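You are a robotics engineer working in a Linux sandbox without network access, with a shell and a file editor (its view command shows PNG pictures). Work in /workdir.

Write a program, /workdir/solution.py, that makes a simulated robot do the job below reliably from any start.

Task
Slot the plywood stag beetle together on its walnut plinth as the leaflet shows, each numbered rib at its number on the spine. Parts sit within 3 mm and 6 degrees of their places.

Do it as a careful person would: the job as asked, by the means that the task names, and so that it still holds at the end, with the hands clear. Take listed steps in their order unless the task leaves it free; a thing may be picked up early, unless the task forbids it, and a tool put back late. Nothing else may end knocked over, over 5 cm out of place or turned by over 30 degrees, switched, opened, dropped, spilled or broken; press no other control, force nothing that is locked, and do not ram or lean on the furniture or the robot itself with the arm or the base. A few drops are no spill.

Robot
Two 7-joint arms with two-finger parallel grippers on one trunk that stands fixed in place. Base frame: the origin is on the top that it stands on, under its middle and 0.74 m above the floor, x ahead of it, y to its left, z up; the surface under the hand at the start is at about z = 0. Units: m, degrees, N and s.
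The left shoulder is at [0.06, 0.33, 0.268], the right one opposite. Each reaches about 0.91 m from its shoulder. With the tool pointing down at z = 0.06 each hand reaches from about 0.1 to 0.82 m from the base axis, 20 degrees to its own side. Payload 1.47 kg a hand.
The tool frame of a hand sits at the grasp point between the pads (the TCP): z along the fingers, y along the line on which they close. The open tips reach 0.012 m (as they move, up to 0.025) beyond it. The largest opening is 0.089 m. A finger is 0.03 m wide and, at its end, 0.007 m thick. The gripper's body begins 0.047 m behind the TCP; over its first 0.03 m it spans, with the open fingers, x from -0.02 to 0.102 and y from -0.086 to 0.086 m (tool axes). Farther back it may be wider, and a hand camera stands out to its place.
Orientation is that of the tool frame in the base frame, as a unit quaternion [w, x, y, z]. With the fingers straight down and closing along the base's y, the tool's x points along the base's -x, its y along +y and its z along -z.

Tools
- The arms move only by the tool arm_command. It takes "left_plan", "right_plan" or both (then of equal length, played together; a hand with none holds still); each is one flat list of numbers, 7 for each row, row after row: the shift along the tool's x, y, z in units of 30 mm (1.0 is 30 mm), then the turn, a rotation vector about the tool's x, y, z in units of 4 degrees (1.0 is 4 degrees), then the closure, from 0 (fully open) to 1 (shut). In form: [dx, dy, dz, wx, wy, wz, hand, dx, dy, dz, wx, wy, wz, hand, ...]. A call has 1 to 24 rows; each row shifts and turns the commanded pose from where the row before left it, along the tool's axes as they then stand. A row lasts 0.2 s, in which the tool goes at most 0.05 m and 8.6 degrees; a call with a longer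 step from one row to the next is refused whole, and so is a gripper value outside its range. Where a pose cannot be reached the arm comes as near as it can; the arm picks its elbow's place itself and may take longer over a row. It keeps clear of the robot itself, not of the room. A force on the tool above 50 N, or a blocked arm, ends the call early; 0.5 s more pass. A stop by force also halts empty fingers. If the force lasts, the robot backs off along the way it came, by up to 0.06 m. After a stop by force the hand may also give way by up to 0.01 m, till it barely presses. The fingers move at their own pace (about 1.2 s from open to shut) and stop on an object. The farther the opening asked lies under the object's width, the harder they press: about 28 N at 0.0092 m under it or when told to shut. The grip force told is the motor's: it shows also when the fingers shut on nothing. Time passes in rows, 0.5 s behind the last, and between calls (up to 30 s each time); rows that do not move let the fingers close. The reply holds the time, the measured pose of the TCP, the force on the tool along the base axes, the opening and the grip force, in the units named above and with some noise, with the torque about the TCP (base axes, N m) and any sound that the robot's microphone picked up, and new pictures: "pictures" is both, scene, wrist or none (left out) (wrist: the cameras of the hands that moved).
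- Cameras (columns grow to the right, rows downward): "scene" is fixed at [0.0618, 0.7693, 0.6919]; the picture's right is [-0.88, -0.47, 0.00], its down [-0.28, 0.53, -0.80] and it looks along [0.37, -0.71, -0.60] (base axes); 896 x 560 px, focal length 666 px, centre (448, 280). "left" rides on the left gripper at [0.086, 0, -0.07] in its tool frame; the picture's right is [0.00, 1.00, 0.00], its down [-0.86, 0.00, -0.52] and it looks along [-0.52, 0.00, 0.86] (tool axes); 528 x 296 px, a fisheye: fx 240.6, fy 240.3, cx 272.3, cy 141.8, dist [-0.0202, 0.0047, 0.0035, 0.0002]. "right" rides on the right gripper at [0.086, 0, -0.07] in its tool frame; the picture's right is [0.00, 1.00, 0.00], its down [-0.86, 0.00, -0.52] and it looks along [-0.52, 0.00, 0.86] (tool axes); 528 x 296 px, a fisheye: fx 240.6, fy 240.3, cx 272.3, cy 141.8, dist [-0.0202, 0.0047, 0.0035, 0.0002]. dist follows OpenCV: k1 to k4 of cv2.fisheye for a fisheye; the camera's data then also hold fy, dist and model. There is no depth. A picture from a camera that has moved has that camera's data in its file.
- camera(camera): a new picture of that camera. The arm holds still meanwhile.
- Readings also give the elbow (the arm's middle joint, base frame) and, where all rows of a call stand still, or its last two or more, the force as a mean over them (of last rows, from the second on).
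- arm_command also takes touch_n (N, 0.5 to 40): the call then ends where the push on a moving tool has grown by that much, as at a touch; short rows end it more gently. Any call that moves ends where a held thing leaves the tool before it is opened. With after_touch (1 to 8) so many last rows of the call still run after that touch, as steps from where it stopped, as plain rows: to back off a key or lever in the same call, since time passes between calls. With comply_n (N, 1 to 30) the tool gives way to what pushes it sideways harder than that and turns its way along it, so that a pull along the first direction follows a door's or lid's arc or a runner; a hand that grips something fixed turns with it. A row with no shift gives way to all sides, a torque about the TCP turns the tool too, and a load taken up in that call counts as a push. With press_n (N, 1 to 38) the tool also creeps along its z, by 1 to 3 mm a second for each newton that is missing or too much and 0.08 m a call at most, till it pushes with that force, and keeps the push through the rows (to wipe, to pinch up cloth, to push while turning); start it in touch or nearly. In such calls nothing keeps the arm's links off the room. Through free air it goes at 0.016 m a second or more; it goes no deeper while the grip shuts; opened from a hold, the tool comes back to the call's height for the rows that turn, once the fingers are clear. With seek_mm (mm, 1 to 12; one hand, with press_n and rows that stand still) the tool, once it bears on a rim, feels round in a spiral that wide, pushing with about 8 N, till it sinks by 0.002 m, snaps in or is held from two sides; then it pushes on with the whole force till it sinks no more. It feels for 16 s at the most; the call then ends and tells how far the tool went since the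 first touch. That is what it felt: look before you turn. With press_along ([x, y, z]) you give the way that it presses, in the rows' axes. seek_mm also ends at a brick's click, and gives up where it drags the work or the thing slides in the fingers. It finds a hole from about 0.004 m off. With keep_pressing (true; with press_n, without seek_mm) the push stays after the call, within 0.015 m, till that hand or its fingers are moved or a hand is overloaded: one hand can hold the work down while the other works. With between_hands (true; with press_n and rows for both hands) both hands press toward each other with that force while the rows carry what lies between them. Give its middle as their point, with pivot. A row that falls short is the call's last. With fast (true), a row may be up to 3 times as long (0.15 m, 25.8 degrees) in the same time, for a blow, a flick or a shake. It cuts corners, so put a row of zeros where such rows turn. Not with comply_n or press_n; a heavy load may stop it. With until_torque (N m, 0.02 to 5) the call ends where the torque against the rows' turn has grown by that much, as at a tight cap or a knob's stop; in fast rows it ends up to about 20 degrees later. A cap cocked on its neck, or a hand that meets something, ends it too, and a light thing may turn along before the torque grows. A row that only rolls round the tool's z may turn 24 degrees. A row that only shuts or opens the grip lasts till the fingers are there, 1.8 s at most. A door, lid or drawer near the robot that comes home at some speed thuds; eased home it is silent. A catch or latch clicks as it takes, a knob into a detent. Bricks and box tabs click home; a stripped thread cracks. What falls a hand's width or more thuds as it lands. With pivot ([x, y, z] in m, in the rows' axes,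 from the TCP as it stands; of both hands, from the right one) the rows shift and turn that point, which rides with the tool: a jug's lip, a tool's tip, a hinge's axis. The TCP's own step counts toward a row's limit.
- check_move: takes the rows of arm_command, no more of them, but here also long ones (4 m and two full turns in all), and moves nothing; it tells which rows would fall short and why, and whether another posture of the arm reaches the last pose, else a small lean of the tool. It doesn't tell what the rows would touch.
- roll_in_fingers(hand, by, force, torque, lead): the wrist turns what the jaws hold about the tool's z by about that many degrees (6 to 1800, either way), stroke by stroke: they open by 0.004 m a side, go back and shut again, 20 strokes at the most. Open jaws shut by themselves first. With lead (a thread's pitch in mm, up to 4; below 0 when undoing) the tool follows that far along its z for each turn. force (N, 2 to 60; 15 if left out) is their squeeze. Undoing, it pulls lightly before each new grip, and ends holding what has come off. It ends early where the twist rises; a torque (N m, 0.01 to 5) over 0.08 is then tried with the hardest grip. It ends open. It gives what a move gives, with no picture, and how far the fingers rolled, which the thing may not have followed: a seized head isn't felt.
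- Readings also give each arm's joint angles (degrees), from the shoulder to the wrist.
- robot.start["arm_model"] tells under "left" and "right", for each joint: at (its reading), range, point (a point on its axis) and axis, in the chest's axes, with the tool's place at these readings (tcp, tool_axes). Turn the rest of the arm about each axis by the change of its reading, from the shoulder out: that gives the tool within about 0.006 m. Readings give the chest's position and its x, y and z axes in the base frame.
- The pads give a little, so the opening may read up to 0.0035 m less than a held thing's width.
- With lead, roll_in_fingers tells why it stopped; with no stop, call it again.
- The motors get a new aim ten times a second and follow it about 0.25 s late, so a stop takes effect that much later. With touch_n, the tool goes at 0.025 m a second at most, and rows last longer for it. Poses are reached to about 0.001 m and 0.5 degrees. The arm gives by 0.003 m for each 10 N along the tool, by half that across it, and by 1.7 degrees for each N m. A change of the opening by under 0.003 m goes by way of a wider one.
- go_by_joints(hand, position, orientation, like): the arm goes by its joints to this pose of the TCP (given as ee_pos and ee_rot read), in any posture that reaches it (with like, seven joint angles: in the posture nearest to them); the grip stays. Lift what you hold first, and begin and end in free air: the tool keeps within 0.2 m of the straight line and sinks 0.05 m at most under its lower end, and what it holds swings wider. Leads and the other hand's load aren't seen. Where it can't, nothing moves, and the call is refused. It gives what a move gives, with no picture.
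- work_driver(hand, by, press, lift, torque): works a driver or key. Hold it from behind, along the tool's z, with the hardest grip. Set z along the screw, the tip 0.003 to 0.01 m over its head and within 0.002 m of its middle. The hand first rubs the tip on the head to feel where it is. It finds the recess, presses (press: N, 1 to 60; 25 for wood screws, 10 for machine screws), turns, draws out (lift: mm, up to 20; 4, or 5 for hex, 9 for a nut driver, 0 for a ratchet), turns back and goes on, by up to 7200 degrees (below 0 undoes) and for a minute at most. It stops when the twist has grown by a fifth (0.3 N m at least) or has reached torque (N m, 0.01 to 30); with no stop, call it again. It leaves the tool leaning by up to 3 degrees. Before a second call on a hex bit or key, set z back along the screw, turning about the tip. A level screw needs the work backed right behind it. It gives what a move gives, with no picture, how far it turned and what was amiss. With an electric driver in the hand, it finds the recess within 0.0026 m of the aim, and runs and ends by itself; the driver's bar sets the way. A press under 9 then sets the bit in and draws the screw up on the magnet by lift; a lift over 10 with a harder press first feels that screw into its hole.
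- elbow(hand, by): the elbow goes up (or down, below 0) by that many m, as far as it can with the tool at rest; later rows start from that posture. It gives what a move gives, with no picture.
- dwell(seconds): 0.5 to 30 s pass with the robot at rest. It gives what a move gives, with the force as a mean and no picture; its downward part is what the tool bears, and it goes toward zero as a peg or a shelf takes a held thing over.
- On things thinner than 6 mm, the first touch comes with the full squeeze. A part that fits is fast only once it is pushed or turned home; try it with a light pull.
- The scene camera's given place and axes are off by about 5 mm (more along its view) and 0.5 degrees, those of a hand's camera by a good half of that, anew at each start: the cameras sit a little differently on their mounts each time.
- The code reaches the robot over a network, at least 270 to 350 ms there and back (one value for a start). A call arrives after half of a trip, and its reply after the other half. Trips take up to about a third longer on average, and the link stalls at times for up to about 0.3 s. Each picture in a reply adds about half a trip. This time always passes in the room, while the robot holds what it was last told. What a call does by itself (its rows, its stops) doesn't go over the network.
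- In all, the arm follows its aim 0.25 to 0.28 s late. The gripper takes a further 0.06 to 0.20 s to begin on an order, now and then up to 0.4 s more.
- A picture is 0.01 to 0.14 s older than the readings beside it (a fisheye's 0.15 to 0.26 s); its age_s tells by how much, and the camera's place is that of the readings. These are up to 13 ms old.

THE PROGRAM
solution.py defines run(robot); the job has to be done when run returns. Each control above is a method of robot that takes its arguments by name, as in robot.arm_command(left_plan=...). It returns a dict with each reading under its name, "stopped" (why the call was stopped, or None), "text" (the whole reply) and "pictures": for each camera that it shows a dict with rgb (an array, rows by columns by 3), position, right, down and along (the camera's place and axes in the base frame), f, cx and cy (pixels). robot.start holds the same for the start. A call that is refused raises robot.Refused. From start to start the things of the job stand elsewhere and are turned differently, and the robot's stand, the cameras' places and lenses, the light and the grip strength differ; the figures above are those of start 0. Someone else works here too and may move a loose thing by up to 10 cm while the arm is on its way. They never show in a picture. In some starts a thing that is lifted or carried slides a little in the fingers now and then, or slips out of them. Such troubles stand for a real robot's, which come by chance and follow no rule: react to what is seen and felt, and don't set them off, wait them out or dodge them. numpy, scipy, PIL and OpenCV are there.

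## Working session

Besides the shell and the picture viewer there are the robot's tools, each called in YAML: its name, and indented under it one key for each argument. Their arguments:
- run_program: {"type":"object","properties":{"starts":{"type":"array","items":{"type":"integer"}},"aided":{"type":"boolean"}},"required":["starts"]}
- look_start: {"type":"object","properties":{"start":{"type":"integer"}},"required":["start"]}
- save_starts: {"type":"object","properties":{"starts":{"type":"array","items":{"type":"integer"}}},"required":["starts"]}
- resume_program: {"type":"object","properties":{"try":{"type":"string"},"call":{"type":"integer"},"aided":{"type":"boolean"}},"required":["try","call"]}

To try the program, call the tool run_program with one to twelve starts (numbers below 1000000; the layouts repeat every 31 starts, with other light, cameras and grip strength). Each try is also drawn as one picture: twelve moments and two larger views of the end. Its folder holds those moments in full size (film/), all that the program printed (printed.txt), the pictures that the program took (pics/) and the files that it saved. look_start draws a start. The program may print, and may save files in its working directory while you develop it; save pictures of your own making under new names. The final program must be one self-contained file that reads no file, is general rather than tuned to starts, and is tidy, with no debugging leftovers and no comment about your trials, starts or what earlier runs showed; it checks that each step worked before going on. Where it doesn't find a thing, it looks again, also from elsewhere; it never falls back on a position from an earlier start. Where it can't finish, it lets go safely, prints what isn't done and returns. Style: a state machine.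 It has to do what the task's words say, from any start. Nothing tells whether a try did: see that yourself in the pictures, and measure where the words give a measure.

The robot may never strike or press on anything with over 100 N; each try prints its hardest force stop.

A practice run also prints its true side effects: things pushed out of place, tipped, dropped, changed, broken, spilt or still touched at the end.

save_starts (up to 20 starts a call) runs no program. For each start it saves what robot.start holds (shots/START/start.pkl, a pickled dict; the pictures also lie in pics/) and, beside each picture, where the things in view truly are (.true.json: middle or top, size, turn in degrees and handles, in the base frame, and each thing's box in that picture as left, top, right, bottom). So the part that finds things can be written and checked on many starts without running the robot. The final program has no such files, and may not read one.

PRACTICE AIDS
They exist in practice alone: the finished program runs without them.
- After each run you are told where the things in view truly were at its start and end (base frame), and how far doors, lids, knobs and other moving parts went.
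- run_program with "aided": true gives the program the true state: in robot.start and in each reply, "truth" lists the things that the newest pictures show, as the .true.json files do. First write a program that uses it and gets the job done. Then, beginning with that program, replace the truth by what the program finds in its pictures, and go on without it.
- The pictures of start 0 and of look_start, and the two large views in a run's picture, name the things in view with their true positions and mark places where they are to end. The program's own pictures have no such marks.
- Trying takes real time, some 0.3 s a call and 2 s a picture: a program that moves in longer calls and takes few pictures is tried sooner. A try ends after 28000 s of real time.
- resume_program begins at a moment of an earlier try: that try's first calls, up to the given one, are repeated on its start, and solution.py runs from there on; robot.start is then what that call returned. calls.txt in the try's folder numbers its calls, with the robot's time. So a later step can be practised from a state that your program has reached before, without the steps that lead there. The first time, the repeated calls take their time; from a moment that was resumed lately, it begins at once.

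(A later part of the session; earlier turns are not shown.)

```bash
cd /workdir && cat src/g_arm.py src/h_scout.py
```

```text
# ---------------------------------------------------------------- the arms

ARMS_APART = 30
# to be tried in turn: the height to which the hand rises, and the number of tucked postures on its way
ROUTES = (0, 0), (150, 0), (190, 0), (240, 0), (190, 1), (290, 0), (190, 2), (290, 1), (290, 2), (0, 1), (0, 2)
GIVE = 0.15   # mm by which a hand yields sideways to a newton


class Trouble(Exception):
    """A step did not work out."""


class NoWay(Trouble):
    """An arm cannot get where it is wanted."""


class Surprise(Trouble):
    """The table is not as it was believed to be."""


class Lost(Surprise):
    """A thing is not where it was believed to be."""

    def __init__(self, thing, how="is not where it was"):
        super().__init__(f"the {thing.name} {how}")
        self.thing = thing


def viewpoint(target, distance, azimuth, elevation):
    """The tool pose from which the camera sees the target along this direction, clear of the fingers."""
    camera = turn(z=azimuth) @ turn(y=elevation - 67) @ DOWN @ CAMERA_MOUNT
    camera[:3, 3] = apply(shift(*target) @ turn(z=azimuth) @ turn(y=elevation), (-distance, 0, 0))
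    return camera @ inverse(CAMERA_MOUNT)


def tucked(joints):
    """A posture like this one, with the hand upright and high in the middle of the reach."""
    wrist = (math.copysign(165, joints[4]), -70) if abs(joints[4]) > 115 else (0, 70)
    return np.array([np.clip(joints[0] + joints[2], -100, 100), -15, 0, 125, *wrist, joints[6]])


def direct(swing):
    """Whether the TCP keeps near enough to the straight line for the robot to take this very swing."""
    track = swing[:, -1, :3]
    stray = np.linalg.norm(track - np.linspace(track[0], track[-1], len(track)), axis=1).max()
    return stray < 170 and track[:, 2].min() > min(track[0, 2], track[-1, 2]) - 40


class Camera:
    """Where a hand camera sits on its hand."""

    def __init__(self, arm):
        self.parent, self.local, self.middle = arm, CAMERA_MOUNT, np.zeros(3)


class Arm:
    known = True

    def __init__(self, robot, kit, name):
        self.robot, self.kit, self.name = robot, kit, name
        self.side = 1 if name == "left" else -1
        self.linkage, self.camera, self.other = Linkage(self.side), Camera(self), None
        self.read(robot.start)
        self.aim, self.closure, self.stopped = self.pose, 0.0, None

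    def read(self, reply):
        w, *xyz = reply[self.name + "_ee_rot"]
        self.pose = shift(*1000 * np.array(reply[self.name + "_ee_pos"]))
        self.pose[:3, :3] = Rotation.from_quat([*xyz, w]).as_matrix()
        self.joints = np.array(reply[self.name + "_joint angles"])
        self.gap = 1000 * reply[self.name + "_grip_width"]
        self.force = np.array(reply.get(self.name + "_mean force") or reply[self.name + "_force"])

    def call(self, control, **arguments):
        reply = getattr(self.robot, control)(**arguments)
        self.read(reply)
        self.other.read(reply)
        self.stopped = reply["stopped"]
        if self.stopped:
            self.aim = self.pose
        for arm in (self, self.other):
            if self.kit.on(arm) and arm.gap < 2.5:
                self.aim = self.pose
                raise Lost(self.kit.on(arm)[0], "has left the fingers")
        return reply

    # ---- moves by rows

    def follow(self, poses, **options):
        """One row to each pose. Returns the last reply."""
        for first in range(0, len(poses), 24):
            plan = []
            for pose in poses[first:first + 24]:
                step = inverse(self.aim) @ pose
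                plan += [*step[:3, 3] / 30, *rotation_vector(step) / 4, self.closure]
                self.aim = pose
            reply = self.call("arm_command", **{self.name + "_plan": [float(v) for v in plan]}, **options)
            if self.stopped or separation(self.aim, self.pose)[0] > 8:
                self.aim = self.pose
                break
        return reply

    def move(self, *legs, **options):
        """Straight legs, each (pose, mm a row). Returns whether the hand got to their end."""
        poses = [self.aim]
        for target, pace in legs:
            start = poses[-1]
            distance, angle = separation(start, target)
            rows = max(1, math.ceil(distance / pace), math.ceil(angle / 7))
            way, twist = target[:3, 3] - start[:3, 3], rotation_vector(inverse(start) @ target)
            poses += [shift(*way * k / rows) @ start @ turn(*twist * k / rows) for k in range(1, rows + 1)]
        self.follow(poses[1:], **options)
        return not self.stopped and separation(poses[-1], self.pose)[0] < 8

    def set_gap(self, gap):
        closure = float(np.interp(gap, (0, 5.9, 18.1, 44.1, 61.9, 88.9), (1, 0.93, 0.8, 0.5, 0.3, 0)))
        if closure != self.closure:
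            self.closure = closure
            self.follow([self.aim])

    def let_go(self, gap):
        self.set_gap(gap)
        self.move((shift(z=24) @ self.aim, 6), (shift(z=50) @ self.aim, 15))

    def lower(self, target, stroke, force):
        """Feels its way down to a pose, easing off and trying a little aside wherever it is held up."""
        centre, depth, stuck = np.zeros(2), stroke, 0
        while stuck < 18:
            spread = 0.25 * math.sqrt(max(stuck - 1, 0))
            twisted = target @ turn(*spread * sin(100 * stuck) * target[2, :3])
            tried = shift(*centre + spread * about_z(137.5 * stuck)[:2, 0]) @ twisted
            if stuck:
                self.move((shift(z=(self.pose - target)[2, 3] + 2.5) @ tried, 1.5))
            self.move((shift(z=-0.7) @ tried, force / 3), touch_n=force)
            *offset, height = (self.pose - target)[:3, 3]
            if height < (1.1 if stuck < 2 else 2):
                return True
            stuck += 1
            if height < depth - 2:
                centre, depth, stuck = offset + GIVE * self.force[:2], height, 0
        return False

    def picture(self):
        picture = self.follow([self.aim], pictures="wrist")["pictures"][self.name]
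        axes = np.array([picture["right"], picture["down"], picture["along"]]).T
        self.pose = self.pose.copy()
        self.pose[:3, :3] = Rotation.from_matrix(axes @ CAMERA_MOUNT[:3, :3].T).as_matrix()
        return View(self, picture, [(arm.pose, arm.gap) for arm in (self, self.other)])

    # ---- free moves

    def balls(self, joints):
        """Balls that cover the arm and what it holds; the last one marks the TCP."""
        hand = HAND_BALLS + [(0, side * (self.gap / 2 + out), z, radius)
                             for side in (1, -1) for out, z, radius in ((4, 8, 19), (20, -38, 28))]
        for part in self.kit.on(self):
            hand += [(*point, 4) for point in apply(part.local, part.points[::12])]
        return self.linkage.balls(joints, hand + [(0, 0, 0, 0)])

    def self_room(self, balls):
        """The least distance of forearm and hand from the robot's fixed parts and the wall."""
        outer = balls[BEYOND_ELBOW]
        return min((FARTHEST - outer[..., 0] - outer[..., 3]).min(), ball_gap(outer, self.linkage.fixtures))

    @staticmethod
    def room(balls, things):
        """The least distance of forearm and hand from the table and the things."""
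        outer = balls[BEYOND_ELBOW]
        return (distance_to(things, outer[..., :3]) - outer[..., 3]).min()

    def posture(self, tool, retreat=np.eye(4)):
        """The posture for a pose that allows a shift from there, and how awkward it is (or None and infinity)."""
        leaflet = [self.kit.leaflet] if self.kit.leaflet.known else []
        for joints, cost in self.linkage.ranked(tool):
            postures = self.linkage.track(tool, retreat @ tool, joints)
            if postures is not None:
                balls = self.linkage.balls(postures, HAND_BALLS)
                free = min(self.self_room(balls), self.room(balls, leaflet))
                if free > 3:
                    return joints, cost + max(25 - free, 0) / 8
        return None, np.inf

    def swing(self, start, end):
        """The balls swept between two postures, and the stops on the way.

        These keep the TCP near straight lines and lead a laden hand around the straight wrist.
        """
        postures = np.linspace(start, end, 3 + int(np.abs(start - end).max() / 3))
        swept, middle = self.balls(postures), (start + end) / 2
        bends = np.linalg.norm(wrist_bend(postures), axis=1)
        if self.kit.on(self) and bends.min() < min(24, bends[0], bends[-1]):
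            middle = postures[bends.argmin()]
            middle[4:6] += (50 - bends.min()) * unit(wrist_bend(middle[None])[0])
        elif direct(swept):
            return swept, [end]
        swings, stops = zip(self.swing(start, middle), self.swing(middle, end))
        return np.vstack(swings), sum(stops, [])

    def climb(self, pose, joints, height):
        """A pose lifted toward a height, slanting away from the robot if need be, and the postures on the way."""
        rise, things = max(height - pose[2, 3], 0), self.kit.resting()
        for slant in (0, 0.5, 1):
            top = shift(*slant * rise * outward(pose), rise) @ pose
            postures = self.linkage.track(pose, top, joints)
            if postures is not None:
                balls = self.balls(postures)
                if (self.self_room(balls) > min(self.self_room(balls[:1]) - 2, 5)
                        and self.room(balls, things) > min(self.room(balls[:1], things) - 5, 8)):
                    return top, postures
        return self.climb(pose, joints, height - 30)

    def routes(self, target, joints):
        """Clear ways: up to a pose, swings through postures, down from a pose. With the balls swept."""
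        for height, detours in ROUTES:
            (start, up), (end, down) = self.climb(self.aim, self.joints, height), self.climb(target, joints, height)
            between = ([], [(up[-1] + down[-1]) / 2], [up[-1], down[-1]])[detours]
            postures = [up[-1], *map(tucked, between), down[-1]]
            swings, stops = zip(*map(self.swing, postures, postures[1:]))
            swung = np.vstack(swings)
            if (self.room(swung, self.kit.resting()) > 8
                    and self.self_room(swung) > min(self.self_room(swung[[0, -1]]) - 2, -3)):
                yield (start, end), sum(stops, []), np.vstack([self.balls(up), swung, self.balls(down)])

    def gap_to(self, swept, joints=None):
        """The distance of this arm's moving links from the balls that the other arm sweeps."""
        return ball_gap(swept, self.balls(self.joints if joints is None else joints)[BEYOND_SHOULDER])

    def go(self, target, joints=None, priority=True):
        """Takes the hand to a pose around all that is known.

        With priority the other arm gives way; where this one hems it in, this one draws back first.
        """
        joints = self.posture(target)[0] if joints is None else joints
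        if joints is None:
            raise NoWay(f"the {self.name} arm cannot reach there")
        for _ in range(3):
            apart, wanted = min(ARMS_APART, self.other.gap_to(self.balls(self.joints)) - 5), []
            for ends, stops, swept in self.routes(target, joints):
                if self.other.gap_to(swept) > apart and self.travel(ends, stops, target):
                    return
                wanted.append(swept)
            if not (priority and wanted):
                break
            if not self.other.make_way(wanted[0]) and not self.make_way(self.other.balls(self.other.joints)):
                break
        raise NoWay(f"the {self.name} arm finds no clear way")

    def travel(self, ends, stops, target):
        """Follows a route. Returns False where the robot will not."""
        if separation(self.aim, ends[0])[0] > 1 and not self.move((ends[0], 30)):
            return False
        for pose, joints in zip([*map(self.linkage.tool, stops[:-1]), ends[1]], stops):
            x, y, z, w = Rotation.from_matrix(pose[:3, :3]).as_quat().tolist()
            try:
                self.call("go_by_joints", hand=self.name, position=(pose[:3, 3] / 1000).tolist(),
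                          orientation=[w, x, y, z], like=joints.tolist())
            except self.robot.Refused:
                return False
            if self.stopped:
                raise Surprise(f"the {self.name} arm was stopped: {self.stopped}")
            self.aim = pose
        if separation(self.aim, target)[0] < 1 or self.move((target, 8), touch_n=6):
            return True
        stopped = self.stopped
        self.move((ends[1], 15))
        if stopped:
            raise Surprise(f"the {self.name} hand met something")
        return False

    def hover(self, stance, priority=True):
        """Goes to where a stance is drawn back to."""
        pose = stance.back @ stance.tool
        self.go(pose, self.linkage.track(stance.tool, pose, stance.joints)[-1], priority)

    def parking(self, azimuth, radius):
        return shift(*self.linkage.shoulder[:2], 330) @ turn(z=azimuth * self.side) @ shift(radius) @ turn(x=180)

    def make_way(self, swept):
        """Parks the arm toward its own side, clear of what the other arm sweeps. Returns whether it could."""
        parks = []
        for azimuth, radius in ((45, 280), (75, 280), (75, 380), (100, 400), (20, 400)):
            pose = self.parking(azimuth, radius)
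            joints = next(self.linkage.ranked(pose))[0]
            parks.append((min(self.gap_to(swept, joints), 3 * ARMS_APART), pose, joints))
        try:
            self.go(*max(parks, key=lambda park: park[0])[1:], priority=False)
        except NoWay:
            return False
        return True

    def look(self, target, sights, keep_clear=None):
        """A picture of a point along the best feasible sight, each (cost, distance, azimuth, elevation).

        With keep_clear, the balls of the other arm at its work, that arm stays where it is.
        """
        options = []
        for cost, *sight in sorted(sights):
            if len(options) > 2 and cost > options[2][0]:
                break
            pose = viewpoint(target, *sight)
            joints, awkward = self.posture(pose)
            if joints is None or self.room(self.balls(joints), self.kit.resting()) < 15:
                continue
            if keep_clear is None or self.gap_to(keep_clear, joints) > ARMS_APART + 5:
                options.append((cost + awkward / 2 + np.abs(joints - self.joints).max() / 100, pose, joints))
                options.sort(key=lambda option: option[0])
        for _, pose, joints in options[:6]:
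            try:
                self.go(pose, joints, priority=keep_clear is None)
                return self.picture()
            except NoWay:
                continue
        raise NoWay(f"the {self.name} arm cannot look there")


# ---------------------------------------------------------------- looking around

ROUGHLY = (5, 5, 2, 0, 0, 3)   # uncertainties: mm along and degrees about a thing's axes
SLID = (3, 3, 0, 0, 0, 1)
RESTING = (5, 5, 0, 0, 0, 10)
MOUNTED = (3.5, 3, 3.5, 0.3, 0.3, 0.3)
IN_SLOT = (0.5, 0.3, 0.2, 2, 0.3, 0.3)
AS_GRIPPED = (0.4, 0.2, 0.4, 0.3, 0.7, 0.3)
IN_FINGERS = (2, 0.2, 2, 0.5, 3, 0.5)
SLIPPED = (2.5, 0.2, 2.5, 0.5, 5, 0.5)
IN_MODEL = (0.6, 0.6, 0.3, 0.8, 0.4, 0.3)
ANYHOW = (1.5, 1.5, 3, 2, 2, 2)
ASKEW = (2, 2, 3, 5, 5, 3)
LOOKOUTS = [[(490, 170), (530, 440), (290, 450)], [(400, 60), (420, 330), (230, 560)]]


def sights(distances, azimuths, elevations, slack=(0, 20, -20, 40, -40)):
    """Ways of looking, (cost, distance, azimuth, elevation); earlier distances and elevations are preferred."""
    return [(near + low + abs(off) / 25, distance, azimuth + off, elevation)
            for near, distance in enumerate(distances) for low, elevation in enumerate(elevations)
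            for azimuth in azimuths for off in slack]


class Scout:
    """Finds the things on the table."""

    def __init__(self, kit, arms):
        self.kit, self.arms = kit, arms
        self.views, self.rounds, self.calibrated = [], 0, False

    def survey(self):
        self.overview()
        self.find_furniture()
        if not self.calibrated:
            self.calibrate(self.views + self.circle_plinth(12))
            self.calibrated = True
        for part in reversed(self.kit.parts):
            if part.local is None and not any(self.find_seated(part, seat) for seat in part.haunts):
                self.find_loose(part)

    def forget(self, thing):
        if isinstance(thing, Part):
            thing.parent, thing.local, thing.done = None, None, False

    def fit(self, views, thing, uncertainty, reaches=(6, 2)):
        """Fits a thing, with what it carries, from where it is believed to be."""
        return Fit(views, self.kit.things(), self.kit.stack(thing), {thing: uncertainty}).run(reaches)

    def confirm(self, views, thing):
        """Makes sure that a thing on the table has stayed where it was, and refines its pose."""
        fit = self.fit(views, thing, SLID)
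        if fit.denies(thing, 0.62):
            fit.undo()
            raise Lost(thing)

    def find_in_fingers(self, views, part, trust):
        """Fits a held part anew, where the views speak for that by more than the trust in its believed pose."""
        believed, middle = part.local, shift(*apply(part.local, part.middle))
        unmoved = self.fit(views, part, AS_GRIPPED, (2,))
        unmoved.undo()
        best = self.fit(views, part, IN_FINGERS, (6, 3, 2))
        if best.denies(part, 0.8) and not part.glossy:
            slides = [shift(*-drop * part.parent.pose[2, :3] * (1, 0, 1)) @ middle @ turn(y=angle) @ inverse(middle) @ believed
                      for drop in (2, 7, 12, 17) for angle in (0, 8, -8, 17, -17)]
            self.settle(views, part, slides, SLIPPED)
            slid = self.fit(views, part, IN_FINGERS, (2, 2))
            best = slid if slid.beats(best, 0.4) else best
        best.place(best.value)
        if not best.beats(unmoved, trust):
            part.local = believed

    def sits_well(self, views, part):
        """Whether a part shows just where its seat should hold it."""
        believed = part.pose @ shift(*part.middle)
        fit = Fit(views, self.kit.things(), [part], {part: ANYHOW}).run((8, 3, 2))
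        distance, angle = separation(believed, part.pose @ shift(*part.middle))
        fit.undo()
        if fit.denies(part, 0.4):
            raise Lost(part)
        return distance < 2.7 and angle < 5.5

    def watch(self, stance, part):
        """The other hand's picture, if it can take one, of a held part and of the place where it is to go."""
        arm = stance.arm
        keep_clear = arm.balls([arm.joints, stance.joints])
        target = (apply(stance.pose, part.middle) + part.centre) / 2
        azimuths = heading(stance.pose) + np.array([90, -90])
        try:
            return [arm.other.look(target, sights((190, 240, 300), azimuths, (25, 38, 50), range(-60, 61, 15)), keep_clear)]
        except NoWay:
            print("  no watcher", part.name)
            return []

    def overview(self):
        """New pictures of the whole table, from other places than the last time."""
        self.views = [arm.look((x, y * arm.side, 0), sights([430], [180], [98, 88]))
                      for arm in self.arms for x, y in LOOKOUTS[self.rounds % 2]]
        self.rounds += 1

    def look(self, target, ways):
        """A picture by the arm for which the target lies better."""
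        first, second = sorted(self.arms, key=lambda arm: abs(math.dist(target[:2], arm.linkage.shoulder[:2]) - 380))
        try:
            return first.look(target, ways)
        except NoWay:
            return second.look(target, ways)

    def settle(self, views, thing, poses, uncertainty, reaches=(6, 2)):
        """Fits a thing, with what it carries, from each pose on its carrier. Leaves it at the best fit."""
        fits = []
        for pose in poses:
            thing.local = pose
            fits.append(self.fit(views, thing, uncertainty, reaches))
        best = max(fits, key=Fit.evidence)
        best.place(best.value)
        return best

    def find_slab(self, slab, kind):
        """Finds a rack or the plinth in the overview."""
        if slab.known:
            with suppress(Lost):
                return self.confirm(self.views, slab)
        before, fits = slab.local, []
        for pose in Chart(self.views, []).rectangles(kind, slab, 2):
            view = min(self.views, key=lambda v: np.linalg.norm(v.project(pose[:3, 3]) - v.centre + (0, 40)))
            fits.append(self.settle([view], slab, [pose @ turn(z=angle) for angle in (0, 90, 180, 270)], ROUGHLY))
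        best = max(fits, key=Fit.support, default=None)
        if best is None or best.support() < 0.5:
            slab.local = before
            raise Trouble(f"the {slab.name} is not to be seen")
        best.place(best.value)
        slab.local[2, 3] = 0

    def find_furniture(self):
        kit = self.kit
        for slab, kind in ((kit.plinth, is_walnut), (kit.racks[0], is_ply), (kit.racks[1], is_ply)):
            self.find_slab(slab, kind)
        self.calibrate(self.views)
        if not kit.leaflet.known:
            feet = Chart(self.views, kit.things()).leaflet_foot()
            if not feet or self.settle(self.views, kit.leaflet, feet, (6, 15, 0, 0, 0, 2), (14, 4, 2)).support() < 0.35:
                kit.leaflet.local = None
                raise Trouble("the leaflet is not to be seen")

    def calibrate(self, views):
        """Fits where the cameras sit on the hands together with the plinth and the racks."""
        slabs = [self.kit.plinth, *self.kit.racks]
        free = {**dict.fromkeys(slabs, SLID), **{arm.camera: MOUNTED for arm in self.arms if not self.calibrated}}
        return Fit(views, self.kit.things(), slabs, free).run((8, 3, 2))

    def circle_plinth(self, height):
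        """Close pictures of the plinth by both hands, from several sides."""
        views, centre = [], apply(self.kit.plinth.pose, (0, 0, height))
        for arm in self.arms[::-1]:
            bearing = math.degrees(math.atan2(*(centre - arm.linkage.shoulder)[1::-1]))
            for side, elevations in ((100, (55, 65)), (180, (85, 95)), (-100, (55, 65))):
                try:
                    views.append(arm.look(centre, sights((220, 270), [bearing + side], elevations)))
                except NoWay:
                    continue
        return views

    def guess(self, chart, part, spot, tries):
        """How a loose part seems to rest at a spot: (certainty, pose)."""
        covered, poses = partial(chart.covered, part), []
        for rest in part.rests:
            turned = [max((shift(*spot) @ turn(z=angle) @ shift(x=along * part.high[0]) @ rest for along in (0, 0.5)),
                          key=covered) for angle in range(0, 360, 15)]
            poses += sorted(turned, key=covered)[-tries:]
        support, pose = self.settle(chart.views, part, poses, RESTING, (7, 3, 2)).support(), part.pose
        self.forget(part)
        return support * math.sqrt(covered(pose)), pose

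    def close_views(self, part, pose):
        """Pictures, from two sides close by if that can be done, of where a part may be."""
        views = []
        try:
            for side, elevations in ((0, (50, 65, 80)), (90, (70, 85, 100))):
                azimuths = heading(pose) + side + np.array([90, -90])
                views.append(self.look(apply(pose, part.middle), sights((200, 260, 330), azimuths, elevations)))
        except NoWay:
            views += self.views
        return views

    def find_seated(self, part, seat):
        """Looks for a part in a seat, where it may also sit askew or too high."""
        views = self.close_views(part, seat.pose)
        part.sit(seat)
        with suppress(Lost):
            if self.sits_well(views, part) and self.fit(views, part, IN_SLOT, (3, 2)).support(part) > 0.5:
                return True
        raised = [shift(z=share * seat.stroke) @ seat.place for share in (0, 0.25, 0.5, 0.75, 1)]
        part.done = False
        if self.settle(views, part, raised, ASKEW, (8, 3, 2)).support(part) < 0.6:
            self.forget(part)
        return part.known

    def find_loose(self, part):
        """Finds a part on the table in the overview, and makes sure of it from close by."""
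        chart = Chart(self.views, self.kit.things())
        guesses = [self.guess(chart, part, spot, 4) for spot in chart.spots(part, 12)]
        for _, rough in sorted(guesses, key=lambda guess: -guess[0])[:4]:
            chart = Chart(self.close_views(part, rough), self.kit.things())
            for spot in chart.spots(part, 12):
                if math.dist(spot, apply(rough, part.middle)[:2]) < 40:
                    certainty, pose = self.guess(chart, part, spot, 24)
                    if certainty > (0.45 if part.glossy else 0.72):
                        part.attach(None, pose)
                        return
        raise Trouble(f"the {part.name} is not to be seen")
```

```bash
cd /workdir && cat src/i_plan.py src/j_job.py; cat dev/rec.py; cat mk.sh
```

```text
# ---------------------------------------------------------------- choosing hands and grasps

LIFTS = (60, 0), (38, 4)   # how far over a part the hand pauses to look at it, and the cost of that
DETOUR = 15   # the cost of a change of grasp


class Stance(namedtuple("Stance", "cost arm grasp pose gap joints back seat taker", defaults=[None] * 8)):
    """An arm at a part that has this pose: the hand's opening, the posture, and the shift by which it draws back.

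    When the arm gives the part up there, a seat takes it or the other arm in the taker's stance.
    """

    @property
    def tool(self):
        return self.pose @ self.grasp.tool

    def plus(self, cost):
        return self._replace(cost=self.cost + cost)

    def __bool__(self):
        return bool(self.cost < np.inf)

    def __lt__(self, other):
        return self.cost < other.cost


NO_STANCE = Stance(np.inf)


def both_ways(grasps):
    """Each grasp with the camera on either side, the best first; better where the camera overlooks the part."""
    tools = [(grasp, grasp.tool @ turn(z=flip)) for grasp in grasps for flip in (0, 180)]
    return sorted((grasp._replace(tool=tool, cost=grasp.cost + 0.7 * (tool[0, 3] * tool[0, 0] > 10))
                   for grasp, tool in tools), key=lambda grasp: grasp.cost)


def opening(grasp, spare):
    return min(grasp.width + spare, 88)


def fit_together(giving, taking):
    """Whether two hands can have these grasps at once, and come and go along their fingers."""
    if giving.tool[:3, 2] @ taking.tool[:3, 2] > 0.55:
        return False
    points = apply(giving.tool, hand_points(opening(giving, 10)))
    points = np.vstack([points + distance * way for distance in (0, 15, 30)
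                        for way in (taking.tool[:3, 2], -giving.tool[:3, 2])])
    return hand_distance(taking.tool, opening(taking, 10), points) > 2.5


def meeting_poses(arm, giving, taking):
    """Poses of a part in the air, at which each of the two hands comes from about its own side."""
    backs = -giving.tool[:3, 2], -taking.tool[:3, 2]
    up, left = unit(backs[0] + backs[1]), unit(backs[0] - backs[1]) * arm.side
    level = np.eye(4)
    level[:3, :3] = np.cross(left, up), left, up
    return [shift(340, 0, 260) @ turn(z=yaw) @ turn(x=roll) @ turn(y=pitch) @ level
            for yaw in (0, 30, -30) for roll in (0, 25, -25) for pitch in (0, -35)]


class Planner:
    """Finds stances. An "onward" function tells the best way for an arm to be rid of a part in a grasp."""

    def __init__(self, kit, arms):
        self.kit, self.arms = kit, arms
        self.failures = []   # stances that did not work

    def doubt(self, arm, tool):
        return sum(6 for failed in self.failures if failed.arm is arm and max(separation(failed.tool, tool)) < 8)

    def tightness(self, part, tool, gap):
        """The cost of the hand's nearness to other things. A part that is held already may make do with less room."""
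        clearance = hand_clearance(tool, gap, self.kit.resting(part))
        return 4 / max(clearance, 0.3) if clearance > (-1.5 if part.held else 0.5) else np.inf

    def stance(self, arm, part, grasp, pose, spares, back):
        """The best way for an arm to have this grasp on a part at this pose, or at one that looks the same.

        spares are the amounts by which the hand may be opened wider there, the most welcome first.
        """
        best = NO_STANCE
        for twin in (pose @ symmetry for symmetry in part.turns):
            tool, cost, gap = twin @ grasp.tool, np.inf, 0
            for rank, wider in enumerate(opening(grasp, spare) for spare in spares):
                if tool[2, 2] < 0.1 and rank + 0.6 < min(cost, best.cost):
                    cost, gap = min((cost, gap), (rank + self.tightness(part, tool, wider) + self.doubt(arm, tool), wider))
            if cost < best.cost:
                joints, awkward = arm.posture(tool, back)
                best = min(best, Stance(cost + awkward, arm, grasp, twin, gap, joints, back))
        return best

    def pick(self, part, pose, onward):
        """The best stance in which to take a part from this pose, the cost of going on included."""
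        best = NO_STANCE
        for (lift, cost), grasp, arm in itertools.product(LIFTS, both_ways(part.grasps), self.arms):
            if cost + grasp.cost + 2 < best.cost:
                stance = self.stance(arm, part, grasp, pose, (14, 10, 6), shift(z=lift)).plus(cost + grasp.cost)
                if stance < best:
                    best = min(best, stance.plus(onward(arm, part, grasp).cost))
        return best

    def to_seat(self, seats, arm, part, grasp):
        """Into the best of these seats, each given with the cost of getting from there to the goal."""
        best = NO_STANCE
        for cost, seat in seats:
            if cost < best.cost:
                stance = self.stance(arm, part, grasp, seat.pose, (7, 5), shift(z=seat.stroke + 15))
                best = min(best, stance.plus(cost)._replace(seat=seat))
        return best

    def to_other_hand(self, takings, arm, part, giving):
        """To the other arm, in the best of its grasps, each given with the cost of going on from it."""
        best = NO_STANCE
        for (cost, taking), symmetry in itertools.product(takings[arm.other], part.turns):
            twin = taking._replace(tool=symmetry @ taking.tool)
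            if cost + 5 < best.cost and fit_together(giving, twin):
                for pose in meeting_poses(arm, giving, twin):
                    giver, taker = self.in_the_air(arm, giving, pose), self.in_the_air(arm.other, twin, pose)
                    if giver and taker:
                        best = min(best, giver.plus(taker.cost + cost)._replace(taker=taker))
        return best

    def in_the_air(self, arm, grasp, pose):
        tool = pose @ grasp.tool
        back = shift(*-90 * tool[:3, 2])
        joints, awkward = arm.posture(tool, back)
        return Stance(awkward + self.doubt(arm, tool), arm, grasp, pose, opening(grasp, 10), joints, back)

    def stands(self, part, earlier):
        """The vacant stands, each with the cost of getting from it to the goal once the earlier parts are in."""
        vacant, onward = [seat for seat in part.stands if self.kit.vacant(part, seat)], partial(self.to_seat, [(0, part.goal)])
        with self.kit.imagining(earlier):
            costs = [DETOUR + self.pick(part, seat.pose, onward).cost for seat in vacant]
        return sorted(zip(costs, vacant), key=lambda stand: stand[0])

    def onwards(self, part, earlier):
        """Ever more roundabout onward functions. With earlier parts still to be placed, none leads to the goal."""
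        seats = [] if earlier else [(0, part.goal)]
        yield partial(self.to_seat, seats)
        seats = seats + self.stands(part, earlier)
        yield partial(self.to_seat, seats)
        takings = {arm: sorted(((DETOUR + grasp.cost + self.to_seat(seats, arm, part, grasp).cost, grasp)
                                for grasp in both_ways(part.grasps)), key=lambda taking: taking[0])
                   for arm in self.arms}
        yield partial(self.to_other_hand, takings)

    def first_good(self, part, earlier, plan):
        """The best of what plan makes of the onward functions, trying no more of them than is worth while."""
        best = NO_STANCE
        for number, onward in enumerate(self.onwards(part, earlier), 1):
            best = min(best, plan(onward))
            if best.cost < 8 + number * DETOUR:
                break
        return best

    def take(self, part, earlier):
        return self.first_good(part, earlier, partial(self.pick, part, part.pose))

    def give(self, part, grasp, earlier):
        return self.first_good(part, earlier, lambda onward: onward(part.parent, part, grasp))

    def shut_in(self, part, count):
        """Whether a part could not be moved any more once so many of the earlier parts are in their places."""
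        earlier = self.kit.earlier(part)
        with self.kit.imagining(earlier[:count]):
            return not self.take(part, earlier[count:])

    def to_table(self, part, grasp):
        """Onto a free spot of the table."""
        plinth = self.kit.plinth
        spots = [shift(x, y) for x in (250, 350, 450) for y in range(-500, 501, 100)]
        seats = [(0, Seat(plinth, inverse(plinth.pose) @ spot, 20)) for spot in spots if self.kit.room_for(part, spot)]
        return self.to_seat(seats, part.parent, part, grasp)

    def within_reach(self, part):
        """Whether a hand can get at a part's goal when its turn comes."""
        with self.kit.imagining(self.kit.earlier(part)):
            return any(self.to_seat([(0, part.goal)], arm, part, grasp)
                       for grasp in both_ways(part.grasps) for arm in self.arms)

    def plinth_shift(self):
        """A small shift of the plinth away from the robot, if some goal is within reach only that way."""
        plinth, before = self.kit.plinth, self.kit.plinth.local
        ways = [np.zeros(2), *(38 * about_z(angle)[:2, :2] @ outward(before) for angle in (0, 30, -30, 60, -60))]
        for way in ways:
            plinth.local = shift(*way) @ before
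            fine = all(map(self.within_reach, self.kit.todo()[1:]))
            plinth.local = before
            if fine and (not way.any() or self.kit.room_for(plinth, shift(*way) @ before)):
                return way
        return ways[0]


# ---------------------------------------------------------------- the job

PATIENCE = 9   # troubles put up with on the way from one seated part to the next


class Job:
    """The state machine: each state does one step, checks it, and returns the next state.

    survey > choose > approach > grip > carry > (hand_over > carry) > align > insert > (draw_plinth) > release >
    verify > choose ... > review > finish. A Trouble leads through recover to survey, choose or carry, or at
    last to give_up.
    """

    def __init__(self, robot):
        self.kit = Kit()
        self.arms = left, right = Arm(robot, self.kit, "left"), Arm(robot, self.kit, "right")
        left.other, right.other = right, left
        self.scout, self.planner = Scout(self.kit, self.arms), Planner(self.kit, self.arms)
        self.early = []   # parts to be set aside before the model shuts them in
        self.part = self.stance = self.grasp = None
        self.surveyed, self.troubles = False, Counter()

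    def run(self):
        state = self.survey
        while state:
            try:
                state = state()
            except Trouble as trouble:
                state = self.recover(trouble)

    @property
    def stage(self):
        return len(self.kit.todo())

    @property
    def holding(self):
        return self.part is not None and self.part.held

    def resume(self):
        return self.carry if self.holding else self.choose

    def recover(self, trouble):
        print("Trouble:", trouble)
        if isinstance(trouble, Lost):
            self.scout.forget(trouble.thing)
        elif self.stance:
            self.planner.failures += [self.stance] * (3 if isinstance(trouble, NoWay) else 1)
        self.surveyed &= not isinstance(trouble, Surprise)
        self.stance = None
        self.troubles[self.stage] += 1
        if self.troubles[self.stage] > PATIENCE:
            return self.give_up
        return self.resume if self.surveyed else self.survey

    # ---- fetching a part

    def survey(self):
        self.scout.survey()
        self.surveyed = True
        self.early = [part for count, part in enumerate(self.kit.todo())
                      if count and not part.held and self.planner.shut_in(part, count)]
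        return self.resume

    def choose(self):
        if not self.kit.todo():
            return self.review
        for self.part in (*self.early, self.kit.todo()[0]):
            earlier = self.kit.earlier(self.part)
            self.stance = self.planner.take(self.part, earlier)
            if self.stance and (not earlier or self.stance.cost < 2.5 * DETOUR or self.planner.shut_in(self.part, 1)):
                return self.approach
        raise Surprise(f"the {self.part.name} is out of reach")

    def approach(self):
        part, stance = self.part, self.stance
        part.attach(part.parent, stance.pose)
        stance.arm.set_gap(stance.gap)
        stance.arm.hover(stance)
        views = [stance.arm.picture()]
        self.scout.confirm(views, part.root)
        if part.parent and self.scout.fit(views, part, IN_SLOT, (3, 2)).denies(part, 0.35):
            raise Lost(part)
        return self.grip if max(separation(part.pose, stance.pose)) < 5 else self.choose

    def grip(self):
        arm = self.stance.arm
        self.close_on_part(self.stance)
        arm.move((shift(z=14) @ arm.aim, 4), (self.stance.back @ arm.aim, 15))
        return self.carry

    def close_on_part(self, stance):
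        arm, part, grasp = stance.arm, self.part, stance.grasp
        tool = part.pose @ grasp.tool
        legs = [(shift(*share * stance.back[:3, 3]) @ tool, pace) for share, pace in ((0.7, 10), (0.15, 5), (0, 2.5))]
        arrived = arm.move(*legs, touch_n=4)
        if arrived:
            arm.set_gap(0)
        if not arrived or abs(arm.gap - grasp.width) > 2.5:
            arm.set_gap(stance.gap)
            arm.move((stance.back @ tool, 8))
            raise Trouble(f"the {part.name} was not gripped")
        along, _, deep = (inverse(arm.pose) @ tool)[:3, 3]
        part.parent, part.local, self.grasp = arm, shift(along, 0, deep) @ inverse(grasp.tool), grasp

    # ---- putting it in

    def carry(self):
        self.stance = self.planner.give(self.part, self.grasp, self.kit.earlier(self.part))
        if not self.stance:
            raise Trouble(f"the {self.part.name} cannot be put anywhere")
        if self.stance.taker:
            return self.hand_over
        self.stance.arm.hover(self.stance)
        return self.align

    def has_slid(self, views):
        """Finds the part in the fingers. Tells whether the grasp has changed so much that a new plan is due."""
        self.scout.find_in_fingers(views, self.part, 0.1 if self.troubles[self.stage] else 0.45)
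        tool = inverse(self.part.local)
        slid = max(separation(tool, self.grasp.tool)) > 3.5
        if slid:
            self.grasp = self.grasp._replace(tool=tool)
        return slid

    def hand_over(self):
        giver, taker = self.stance, self.stance.taker
        giver.arm.go(giver.tool, giver.joints)
        if self.has_slid(self.scout.watch(giver, self.part) + [giver.arm.picture()]):
            return self.carry
        taker.arm.set_gap(taker.gap)
        taker.arm.hover(taker, priority=False)
        self.close_on_part(taker)
        giver.arm.set_gap(giver.gap)
        giver.arm.move((giver.back @ giver.arm.aim, 6))
        return self.carry

    def align(self):
        stance, base = self.stance, self.stance.seat.base
        views = self.scout.watch(stance, self.part) + [stance.arm.picture()]
        self.scout.confirm(views, base.root)
        if base.parent:
            self.scout.fit(views, base, IN_MODEL, (3, 2))
        return self.carry if self.has_slid(views) else self.insert

    def insert(self):
        part, arm, seat = self.part, self.stance.arm, self.stance.seat
        twins = (seat.pose @ symmetry for symmetry in part.turns)
        tool = min(twins, key=lambda twin: separation(twin, self.stance.pose)[1]) @ inverse(part.local)
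        part.haunts = [seat, *part.haunts[:1]]
        if not (arm.move((shift(z=seat.stroke + 3) @ tool, 3), touch_n=3) and arm.lower(tool, seat.stroke, seat.force)):
            arm.move((shift(z=seat.stroke + 15) @ arm.aim, 4))
            raise Trouble(f"the {part.name} does not go in")
        return self.draw_plinth if seat is self.kit.arches[1].goal else self.release

    def draw_plinth(self):
        """Where the robot's own body bars a later goal, draws the plinth away a little by its middle arch."""
        arm, way = self.stance.arm, self.planner.plinth_shift()
        if way.any():
            start = arm.aim
            arm.other.make_way(arm.balls(arm.joints))
            arm.move((shift(*way) @ start, 2), touch_n=20)
            self.kit.plinth.local = shift(*(arm.pose - start)[:2, 3]) @ self.kit.plinth.local
        return self.release

    def release(self):
        arm = self.stance.arm
        self.part.sit(self.stance.seat)
        arm.let_go(self.stance.gap)
        if self.part in self.early:
            self.early.remove(self.part)
        return self.verify

    def verify(self):
        views = [arm.picture() for arm in self.arms]
        self.scout.confirm(views, self.part.root)
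        if not self.scout.sits_well(views, self.part):
            raise Lost(self.part, "does not sit well")
        return self.choose

    # ---- ending

    def review(self):
        views = self.scout.circle_plinth(70)
        self.scout.confirm(views, self.kit.plinth)
        for part in self.kit.parts:
            part.done = self.scout.sits_well(views, part)
        return self.finish

    def give_up(self):
        """Sets down what a hand still holds, on a free spot if the hand can get to one."""
        with suppress(Trouble):
            if self.holding:
                arm, stance = self.part.parent, self.planner.to_table(self.part, self.grasp)
                with suppress(NoWay):
                    if stance:
                        arm.hover(stance)
                arm.move((shift(z=-arm.aim[2, 3]) @ arm.aim, 3), touch_n=2)
                self.part.attach(None, self.part.pose)
                arm.let_go(opening(self.grasp, 10))
        return self.finish

    def finish(self):
        for arm in self.arms:
            with suppress(Trouble):
                arm.go(arm.parking(45, 300))
        left = ", ".join(part.name for part in self.kit.todo())
        print(f"Not done: {left}" if left else "The beetle is complete.")


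def run(robot):
    Job(robot).run()


# ---- dev only: recorder
import pickle, time, traceback
np.set_printoptions(suppress=True, precision=2, linewidth=200)
VIEWS = []
_view_init = View.__init__
def _rec_init(self, arm, picture, hands):
    _view_init(self, arm, picture, hands)
    k = arm.kit
    state = {t.name: (getattr(t.parent, 'name', None), t.local) for t in (k.plinth, *k.racks, k.leaflet, *k.parts)}
    VIEWS.append(dict(picture={n: picture[n] for n in ('rgb', 'f', 'fy', 'cx', 'cy', 'dist')}, hand=arm.name, hands=hands, tag=TAG[0], state=state,
                      cams={a.name: a.camera.local for a in (arm, arm.other)}, truth=LAST[0].get('truth'), call=CALLS[0]))
View.__init__ = _rec_init
TAG = ['']; LAST = [None]; CALLS = [0]; LOG = open('log.txt', 'w')
_call = Arm.call
def _rec_call(self, control, **a):
    try:
        r = _call(self, control, **a)
    except self.robot.Refused as e:
        print('   REFUSED', control, e, a, file=LOG, flush=True); raise
    LAST[0] = r; CALLS[0] += 1
    extra = [l for l in r['text'].split('\n') if not l.startswith(('left_', 'right_', 'chest', 'time', 'left joints', 'right joints', 'picture'))]
    opts = {k: v for k, v in a.items() if k in ('touch_n', 'press_n', 'seek_mm', 'comply_n', 'pictures')}
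    print('   #%d t=%.0f %s %s %s at' % (CALLS[0], r['time'], self.name[0], 'go' if control[0] == 'g' else 'r%d' % (len(a.get(self.name + '_plan', [])) // 7), opts or ''),
          self.pose[:3, 3].round(1), 'err', ((self.pose - self.aim)[:3, 3] if control[0] != 'g' else self.pose[:3, 3] - 1000 * np.array(a['position'])).round(1),
          'F', self.force.round(1), *(['rot', rotation_vector(self.pose @ inverse(AIM[0])).round(2)] if 'touch_n' in a and AIM else []), 'gap %.1f' % self.gap, self.joints.round() if control[0] == 'g' else '', *extra, file=LOG, flush=True)
    return r
Arm.call = _rec_call
AIM = []
_lower = Arm.lower
def _rec_lower(self, target, *a):
    AIM.append(target)
    try: return _lower(self, target, *a)
    finally: AIM.clear()
Arm.lower = _rec_lower
def dump():
    pickle.dump(VIEWS, open('views.pkl', 'wb'))
_fit_run = Fit.run
def _rec_run(self, *a, **k):
    _fit_run(self, *a, **k)
    if not QUIET[0]:
        moved = ['%s %s' % (getattr(b, 'name', 'cam'), (np.r_[apply(inverse(o) @ b.local, b.middle) - b.middle, rotation_vector(inverse(o) @ b.local)]).round(1)) for b, o in self.origins.items()]
        print('     fit v%d' % (len(VIEWS) - 1), '%.2f' % self.support(), '|', *moved, '|', *['%s %d/%d' % (t.name, m.sum(), len(m)) for t, m in self.agreement.items() if t in self.origins], file=LOG, flush=True)
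    return self
Fit.run = _rec_run
QUIET = [0]
_settle = Scout.settle
def _rec_settle(self, views, thing, *a, **k):
    QUIET[0] = 1
    try: f = _settle(self, views, thing, *a, **k)
    finally: QUIET[0] = 0
    if len(views) < 3 or f.evidence() > 0:
        print('     settle v%d' % (len(VIEWS) - 1), thing.name, len(views), '%.2f %.0f' % (f.support(), f.evidence()), thing.pose[:3, 3].round(1), rotation_vector(thing.pose).round(), file=LOG, flush=True)
    return f
Scout.settle = _rec_settle
def _traced(name):
    f = getattr(Job, name)
    def g(self, *a, **k):
        TAG[0] = '%s %s' % (name, self.part.name if self.part else '')
        print('==', TAG[0], file=LOG, flush=True)
        return f(self, *a, **k)
    g.__name__ = name
    setattr(Job, name, g)
for _n in ('survey', 'pick', 'carry', 'insert', 'choose', 'verify', 'recover', 'align', 'release', 'search', 'hand_over', 'finish', 'approach', 'grip', 'review', 'give_up', 'draw_plinth'):
    if hasattr(Job, _n): _traced(_n)
_run = run
def run(robot):
    try: _run(robot)
    finally: dump()
#!/bin/sh
cd /workdir && cat src/*.py dev/rec.py "$@" > solution.py && python -c "import solution" && date
```

```bash
cd /workdir && for s in 37 41 51; do echo "--- $s"; cut -c1-200 runs/021_start$s/printed.txt | head -30; grep -n -i "stopp" runs/021_start$s/log.txt | grep " go " | cut -c1-330 | head -8; done
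```

```text
--- 37
Trouble: the neck is not to be seen
Trouble: the neck is not to be seen
Trouble: the neck is not to be seen
Trouble: the neck is not to be seen
Trouble: the neck is not to be seen
Trouble: the neck is not to be seen
Trouble: the neck is not to be seen
Trouble: the right arm was stopped: stopped (right hand): the force on the tool passed its limit at 50 N (the readings are from after the stop); the commanded pose is now the measured one
  no watcher right eye
Trouble: the plinth is not where it was
The beetle is complete.
379:   #297 t=758 r go  at [ 596.6 -796.7  197.2] err [-18.9 -21.5  27.8] F [-7.6  3.4  1.5] gap 88.5 [-44.  44.  -2.  63.  18.  64. 102.] stops so far: 1, the hardest at 50 N stopped (right hand): the force on the tool passed its limit at 50 N (the readings are from after the stop); the commanded pose is now the measured one
--- 41
Trouble: the wide leg arch has left the fingers
Trouble: the right arm was stopped: stopped (right hand): the force on the tool passed its limit at 50 N (the readings are from after the stop); the commanded pose is now the measured one
Trouble: the right arm was stopped: stopped (right hand): the force on the tool passed its limit at 50 N (the readings are from after the stop); the commanded pose is now the measured one
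Trouble: the wide leg arch is not to be seen
Trouble: the right arm was stopped: stopped (right hand): the force on the tool passed its limit at 50 N (the readings are from after the stop); the commanded pose is now the measured one
Trouble: the right arm was stopped: stopped (right hand): the force on the tool passed its limit at 50 N (the readings are from after the stop); the commanded pose is now the measured one
Trouble: the right arm was stopped: stopped (right hand): the force on the tool passed its limit at 50 N (the readings are from after the stop); the commanded pose is now the measured one
Trouble: the right arm was stopped: stopped (right hand): the force on the tool passed its limit at 50 N (the readings are from after the stop); the commanded pose is now the measured one
Trouble: the wide leg arch is not to be seen
Trouble: the wide leg arch is not to be seen
Not done: wide leg arch, medium leg arch, narrow leg arch, spine, rib 1, rib 2, rib 3, rib 4, rib 5, rib 6, rib 7, rib 8, neck, left wing rail, right wing rail, head, left eye, right eye, title plate,
105:   #68 t=212 r go  at [ 574.9 -531.6  181.6] err [-51.3 -73.9  40.8] F [-8.5  1.4  2.7] gap 85.5 [-25.  11.  -1. 115.  21.  44.  97.] stops so far: 1, the hardest at 50 N stopped (right hand): the force on the tool passed its limit at 50 N (the readings are from after the stop); the commanded pose is now the measured one
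114:   #75 t=230 r go  at [ 564.2 -515.5  189.8] err [ 171.7 -345.5 -131.7] F [-3.3 -3.2 -3.1] gap 89.1 [-24.   8.  -1. 117.  20.  46.  91.] stops so far: 2, the hardest at 50 N stopped (right hand): the force on the tool passed its limit at 50 N (the readings are from after the stop); the commanded pose is now the measured one
182:   #125 t=385 r go  at [ 590.2 -548.2  189.5] err [-50.4 -83.4  48.7] F [-9.2 -6.8  2.7] gap 86.9 [-25.  13.  -2. 112.  23.  43.  96.] stops so far: 3, the hardest at 50 N stopped (right hand): the force on the tool passed its limit at 50 N (the readings are from after the stop); the commanded pose is now the measured one
191:   #132 t=397 r go  at [ 577.8 -521.5  198.4] err [ 185.3 -351.5 -123.1] F [-4.  -3.8  0.1] gap 89.6 [-23.   9.  -2. 116.  22.  44.  91.] stops so far: 4, the hardest at 50 N stopped (right hand): the force on the tool passed its limit at 50 N (the readings are from after the stop); the commanded pose is now the measured one
200:   #139 t=410 r go  at [ 568.5 -517.8  200.1] err [ 176.  -347.8 -121.4] F [-2.8 -6.7  0.5] gap 89.2 [-23.   8.  -2. 116.  22.  46.  88.] stops so far: 5, the hardest at 50 N stopped (right hand): the force on the tool passed its limit at 50 N (the readings are from after the stop); the commanded pose is now the measured one
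209:   #146 t=423 r go  at [ 557.2 -515.6  200.5] err [ 164.7 -345.6 -121. ] F [-0.9 -5.4 -0.5] gap 88.5 [-23.   6.  -2. 118.  22.  47.  85.] stops so far: 6, the hardest at 50 N stopped (right hand): the force on the tool passed its limit at 50 N (the readings are from after the stop); the commanded pose is now the measured one
--- 51
Trouble: the right arm was stopped: stopped (right hand): the force on the tool passed its limit at 50 N (the readings are from after the stop); the commanded pose is now the measured one
Trouble: the neck is out of reach
Trouble: the neck is out of reach
Trouble: the neck is out of reach
Trouble: the neck is out of reach
Trouble: the neck is out of reach
Trouble: the neck is out of reach
Trouble: the neck is out of reach
Trouble: the neck is out of reach
Trouble: the neck is out of reach
Trouble: the neck is out of reach
Not done: neck, left wing rail, right wing rail, head, left eye, right eye, title plate, feeler
69:   #51 t=140 r go  at [ 564.7 -547.8  270.3] err [-67.6 -17.1  47.3] F [-2.8  2.6 -1.2] gap 88.5 [-31.  12.   2.  97.  14.  69.  79.] stops so far: 1, the hardest at 50 N stopped (right hand): the force on the tool passed its limit at 50 N (the readings are from after the stop); the commanded pose is now the measured one
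```

```bash
cd /workdir && cat dev/off.py dev/v.py dev/z.py dev/ed.py; ls dev
```

```text
"""offline helpers: loads src/*.py into one namespace"""
import glob,sys,pickle,time
sys.path.insert(0,'/workdir/dev'); sys.path.insert(0,'/workdir')
for f in sorted(glob.glob('/workdir/src/*.py')): exec(compile(open(f).read(),f,'exec'))
from PIL import Image
np.set_printoptions(suppress=True,precision=2,linewidth=200)
def sheet(ims,cols,name,labels=None):
    h=max(i.shape[0] for i in ims);w=max(i.shape[1] for i in ims)
    rows=-(-len(ims)//cols);o=np.zeros((h*rows,w*cols,3),np.uint8)
    for k,i in enumerate(ims):
        i=np.ascontiguousarray(np.clip(i,0,255).astype(np.uint8))
        if i.ndim==2: i=np.dstack([i]*3)
        if labels: cv2.putText(i,str(labels[k]),(4,14),0,0.5,(0,255,255),1)
        o[k//cols*h:k//cols*h+i.shape[0],k%cols*w:k%cols*w+i.shape[1]]=i
    Image.fromarray(o).save('/workdir/pics/'+name+'.png')
class Obj:
    known=True; middle=np.zeros(3)
    def __init__(s,**k): s.__dict__.update(k)
def read_pose(r,h):
    q=r[h+'_ee_rot'];T=np.eye(4);T[:3,:3]=Rotation.from_quat([*q[1:],q[0]]).as_matrix();T[:3,3]=np.array(r[h+'_ee_pos'])*1000;return T
CAM0={'left':Obj(local=CAMERA_MOUNT@shift(-2.5,-0.55,2.7)@turn(-0.12,0.09,0.06)),'right':Obj(local=CAMERA_MOUNT@shift(-1.22,0.65,-6.7)@turn(0.13,-0.12,-0.26))}
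def mkview(p,cams=CAM0):
    h=p['hand'];r=p['read'];T=read_pose(r,h)
    T[:3,:3]=Rotation.from_matrix(np.array([p['right'],p['down'],p['along']]).T@CAMERA_MOUNT[:3,:3].T).as_matrix()
    v=View(Obj(pose=T,camera=cams[h],side=h),p,[(read_pose(r,s),r[s+'_grip_width']*1000) for s in('left','right')]); v.read=r; v.tag=p.get('tag'); return v
def load(run): return pickle.load(open(glob.glob(f'/workdir/runs/{run}*/shots.pkl')[0],'rb'))
def overlay(v,watched,things,scale=3,crop=None,gam=0.7):
    im=cv2.resize(255*(v.image/255)**gam,None,fx=scale,fy=scale,interpolation=cv2.INTER_CUBIC).clip(0,255).astype(np.uint8)
    P=[]
    for t in watched:
        e=Edges(v,t,things,2); P+=list(v.project(apply(t.pose,t.points)))
        for p,s in zip(e.pixels,e.scores):
            k=s.argmax();c=(0,255,0) if s[k]>0.5 and abs(k-4)<=1 else (0,120,255) if s[k]>0.5 else (255,0,255)
            cv2.circle(im,tuple(int(x) for x in np.round(((p+0.5)*scale-0.5)*16)),20,c,-1,cv2.LINE_AA,4)
    if crop:
        c=(np.min(P,0)+np.max(P,0))/2*scale; x=int(np.clip(c[0]-crop[0]/2,0,im.shape[1]-crop[0]));y=int(np.clip(c[1]-crop[1]/2,0,im.shape[0]-crop[1]))
        im=im[y:y+crop[1],x:x+crop[0]]
    return im
def rendered(v,things):
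    px=np.stack(np.meshgrid(np.arange(528.),np.arange(296.)),-1); return np.nan_to_num(v.render(px,things)[1])
def vec(T): return np.r_[T[:3,3],rotation_vector(T)]
def views_of(run,start,calibrated=False):
    V=pickle.load(open(f'/workdir/runs/{run}_start{start}/views.pkl','rb')); cams={h:Camera(1) for h in('left','right')}; out=[]
    for d in V:
        v=View(Obj(pose=d['hands'][0][0],camera=cams[d['hand']],name=d['hand']),d['picture'],d['hands']); v.tag=d['tag']; v.rec=d; out.append(v)
    if calibrated:
        for h in cams: cams[h].local=shift(*V[-1]['cams'][h][:3,3])@turn(*rotation_vector(V[-1]['cams'][h]))
    return out,cams
def restore(kit,v):
    """the kit as believed when the view was taken"""
    N={t.name:t for t in (kit.plinth,*kit.racks,kit.leaflet,*kit.parts)}
    o='left' if v.arm.name=='right' else 'right'
    N[v.arm.name]=v.arm; N[o]=Obj(pose=v.hands[1][0],name=o)
    for n,(p,l) in v.rec['state'].items(): N[n].parent=N.get(p); N[n].local=l
    return N
"""python dev/v.py RUN START:VIEW[:thing][:stateview] ... -> pics/v.png  (overlay, state as at the given later view)"""
exec(open('/workdir/dev/off.py').read())
import os
run=sys.argv[1]; ims=[]; labs=[]; C={}
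for a in sys.argv[2:]:
    s,v,*r=a.split(':'); v=int(v)
    if s not in C: C[s]=views_of(run,s,True)[0]
    V=C[s]; kit=Kit(); w=V[int(r[1])] if len(r)>1 else V[v]; N=restore(kit,w)
    name=r[0] if r and r[0] else V[v].tag.split(' ',1)[1]
    if name=='-': ims.append(255*(V[v].image/255)**0.7)
    else: ims.append(overlay(V[v],[N[name]],kit.things(),int(os.environ.get('Z',3)),(528,296)))
    labs.append('%s v%d %s %s'%(s,v,V[v].arm.name,V[v].tag))
sheet(ims,int(os.environ.get('C',3)),'v',labs)
"""python dev/z.py RUN START:VIEW:x,y,z ... zoom on a point -> pics/v.png"""
exec(open('/workdir/dev/off.py').read())
import os
run=sys.argv[1]; ims=[]; labs=[]; C={}; R=int(os.environ.get('R',26))
for a in sys.argv[2:]:
    s,vs,p=a.split(':'); p=np.array(eval(p),float)
    if s not in C: C[s]=views_of(run,s,True)[0]
    for v in map(int,vs.split(',')):
        w=C[s][v]; c=w.project(p); im=cv2.getRectSubPix(w.image,(2*R,2*R),tuple(map(float,c)))
        ims.append(cv2.resize(255*(im/255)**0.8,(196,196),interpolation=cv2.INTER_CUBIC)); labs.append('%s v%d'%(s,v))
sheet(ims,8,'v',labs)
def sub(f,*pairs):
    f='/workdir/src/'+f; s=open(f).read()
    for a,b in pairs:
        assert s.count(a)==1,(s.count(a),a)
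        s=s.replace(a,b)
    open(f,'w').write(s)
b1.py
b2.py
b3.py
b4.py
b5.py
b6.py
cal1.py
cal2.py
e1.py
e10.py
e11.py
e2.py
e20.py
e3.py
e30.py
e4.py
e5.py
e6.py
e7.py
e8.py
e9.py
ed.py
lay012.pkl
lay31.pkl
mklay.py
off.py
parts1.py
pre_lie.py
pre_way.py
rec.py
show.py
sim.py
sims.sh
t1.py
t10.py
t11.py
t12.py
t13.py
t14.py
t15.py
t16.py
t17.py
t18.py
t19.py
t2.py
t20.py
t21.py
t22.py
t23.py
t3.py
t4.py
t5.py
t6.py
t7.py
t8.py
t9.py
taps.py
taps2.py
taps3.py
v.py
xbase.py
z.py
```

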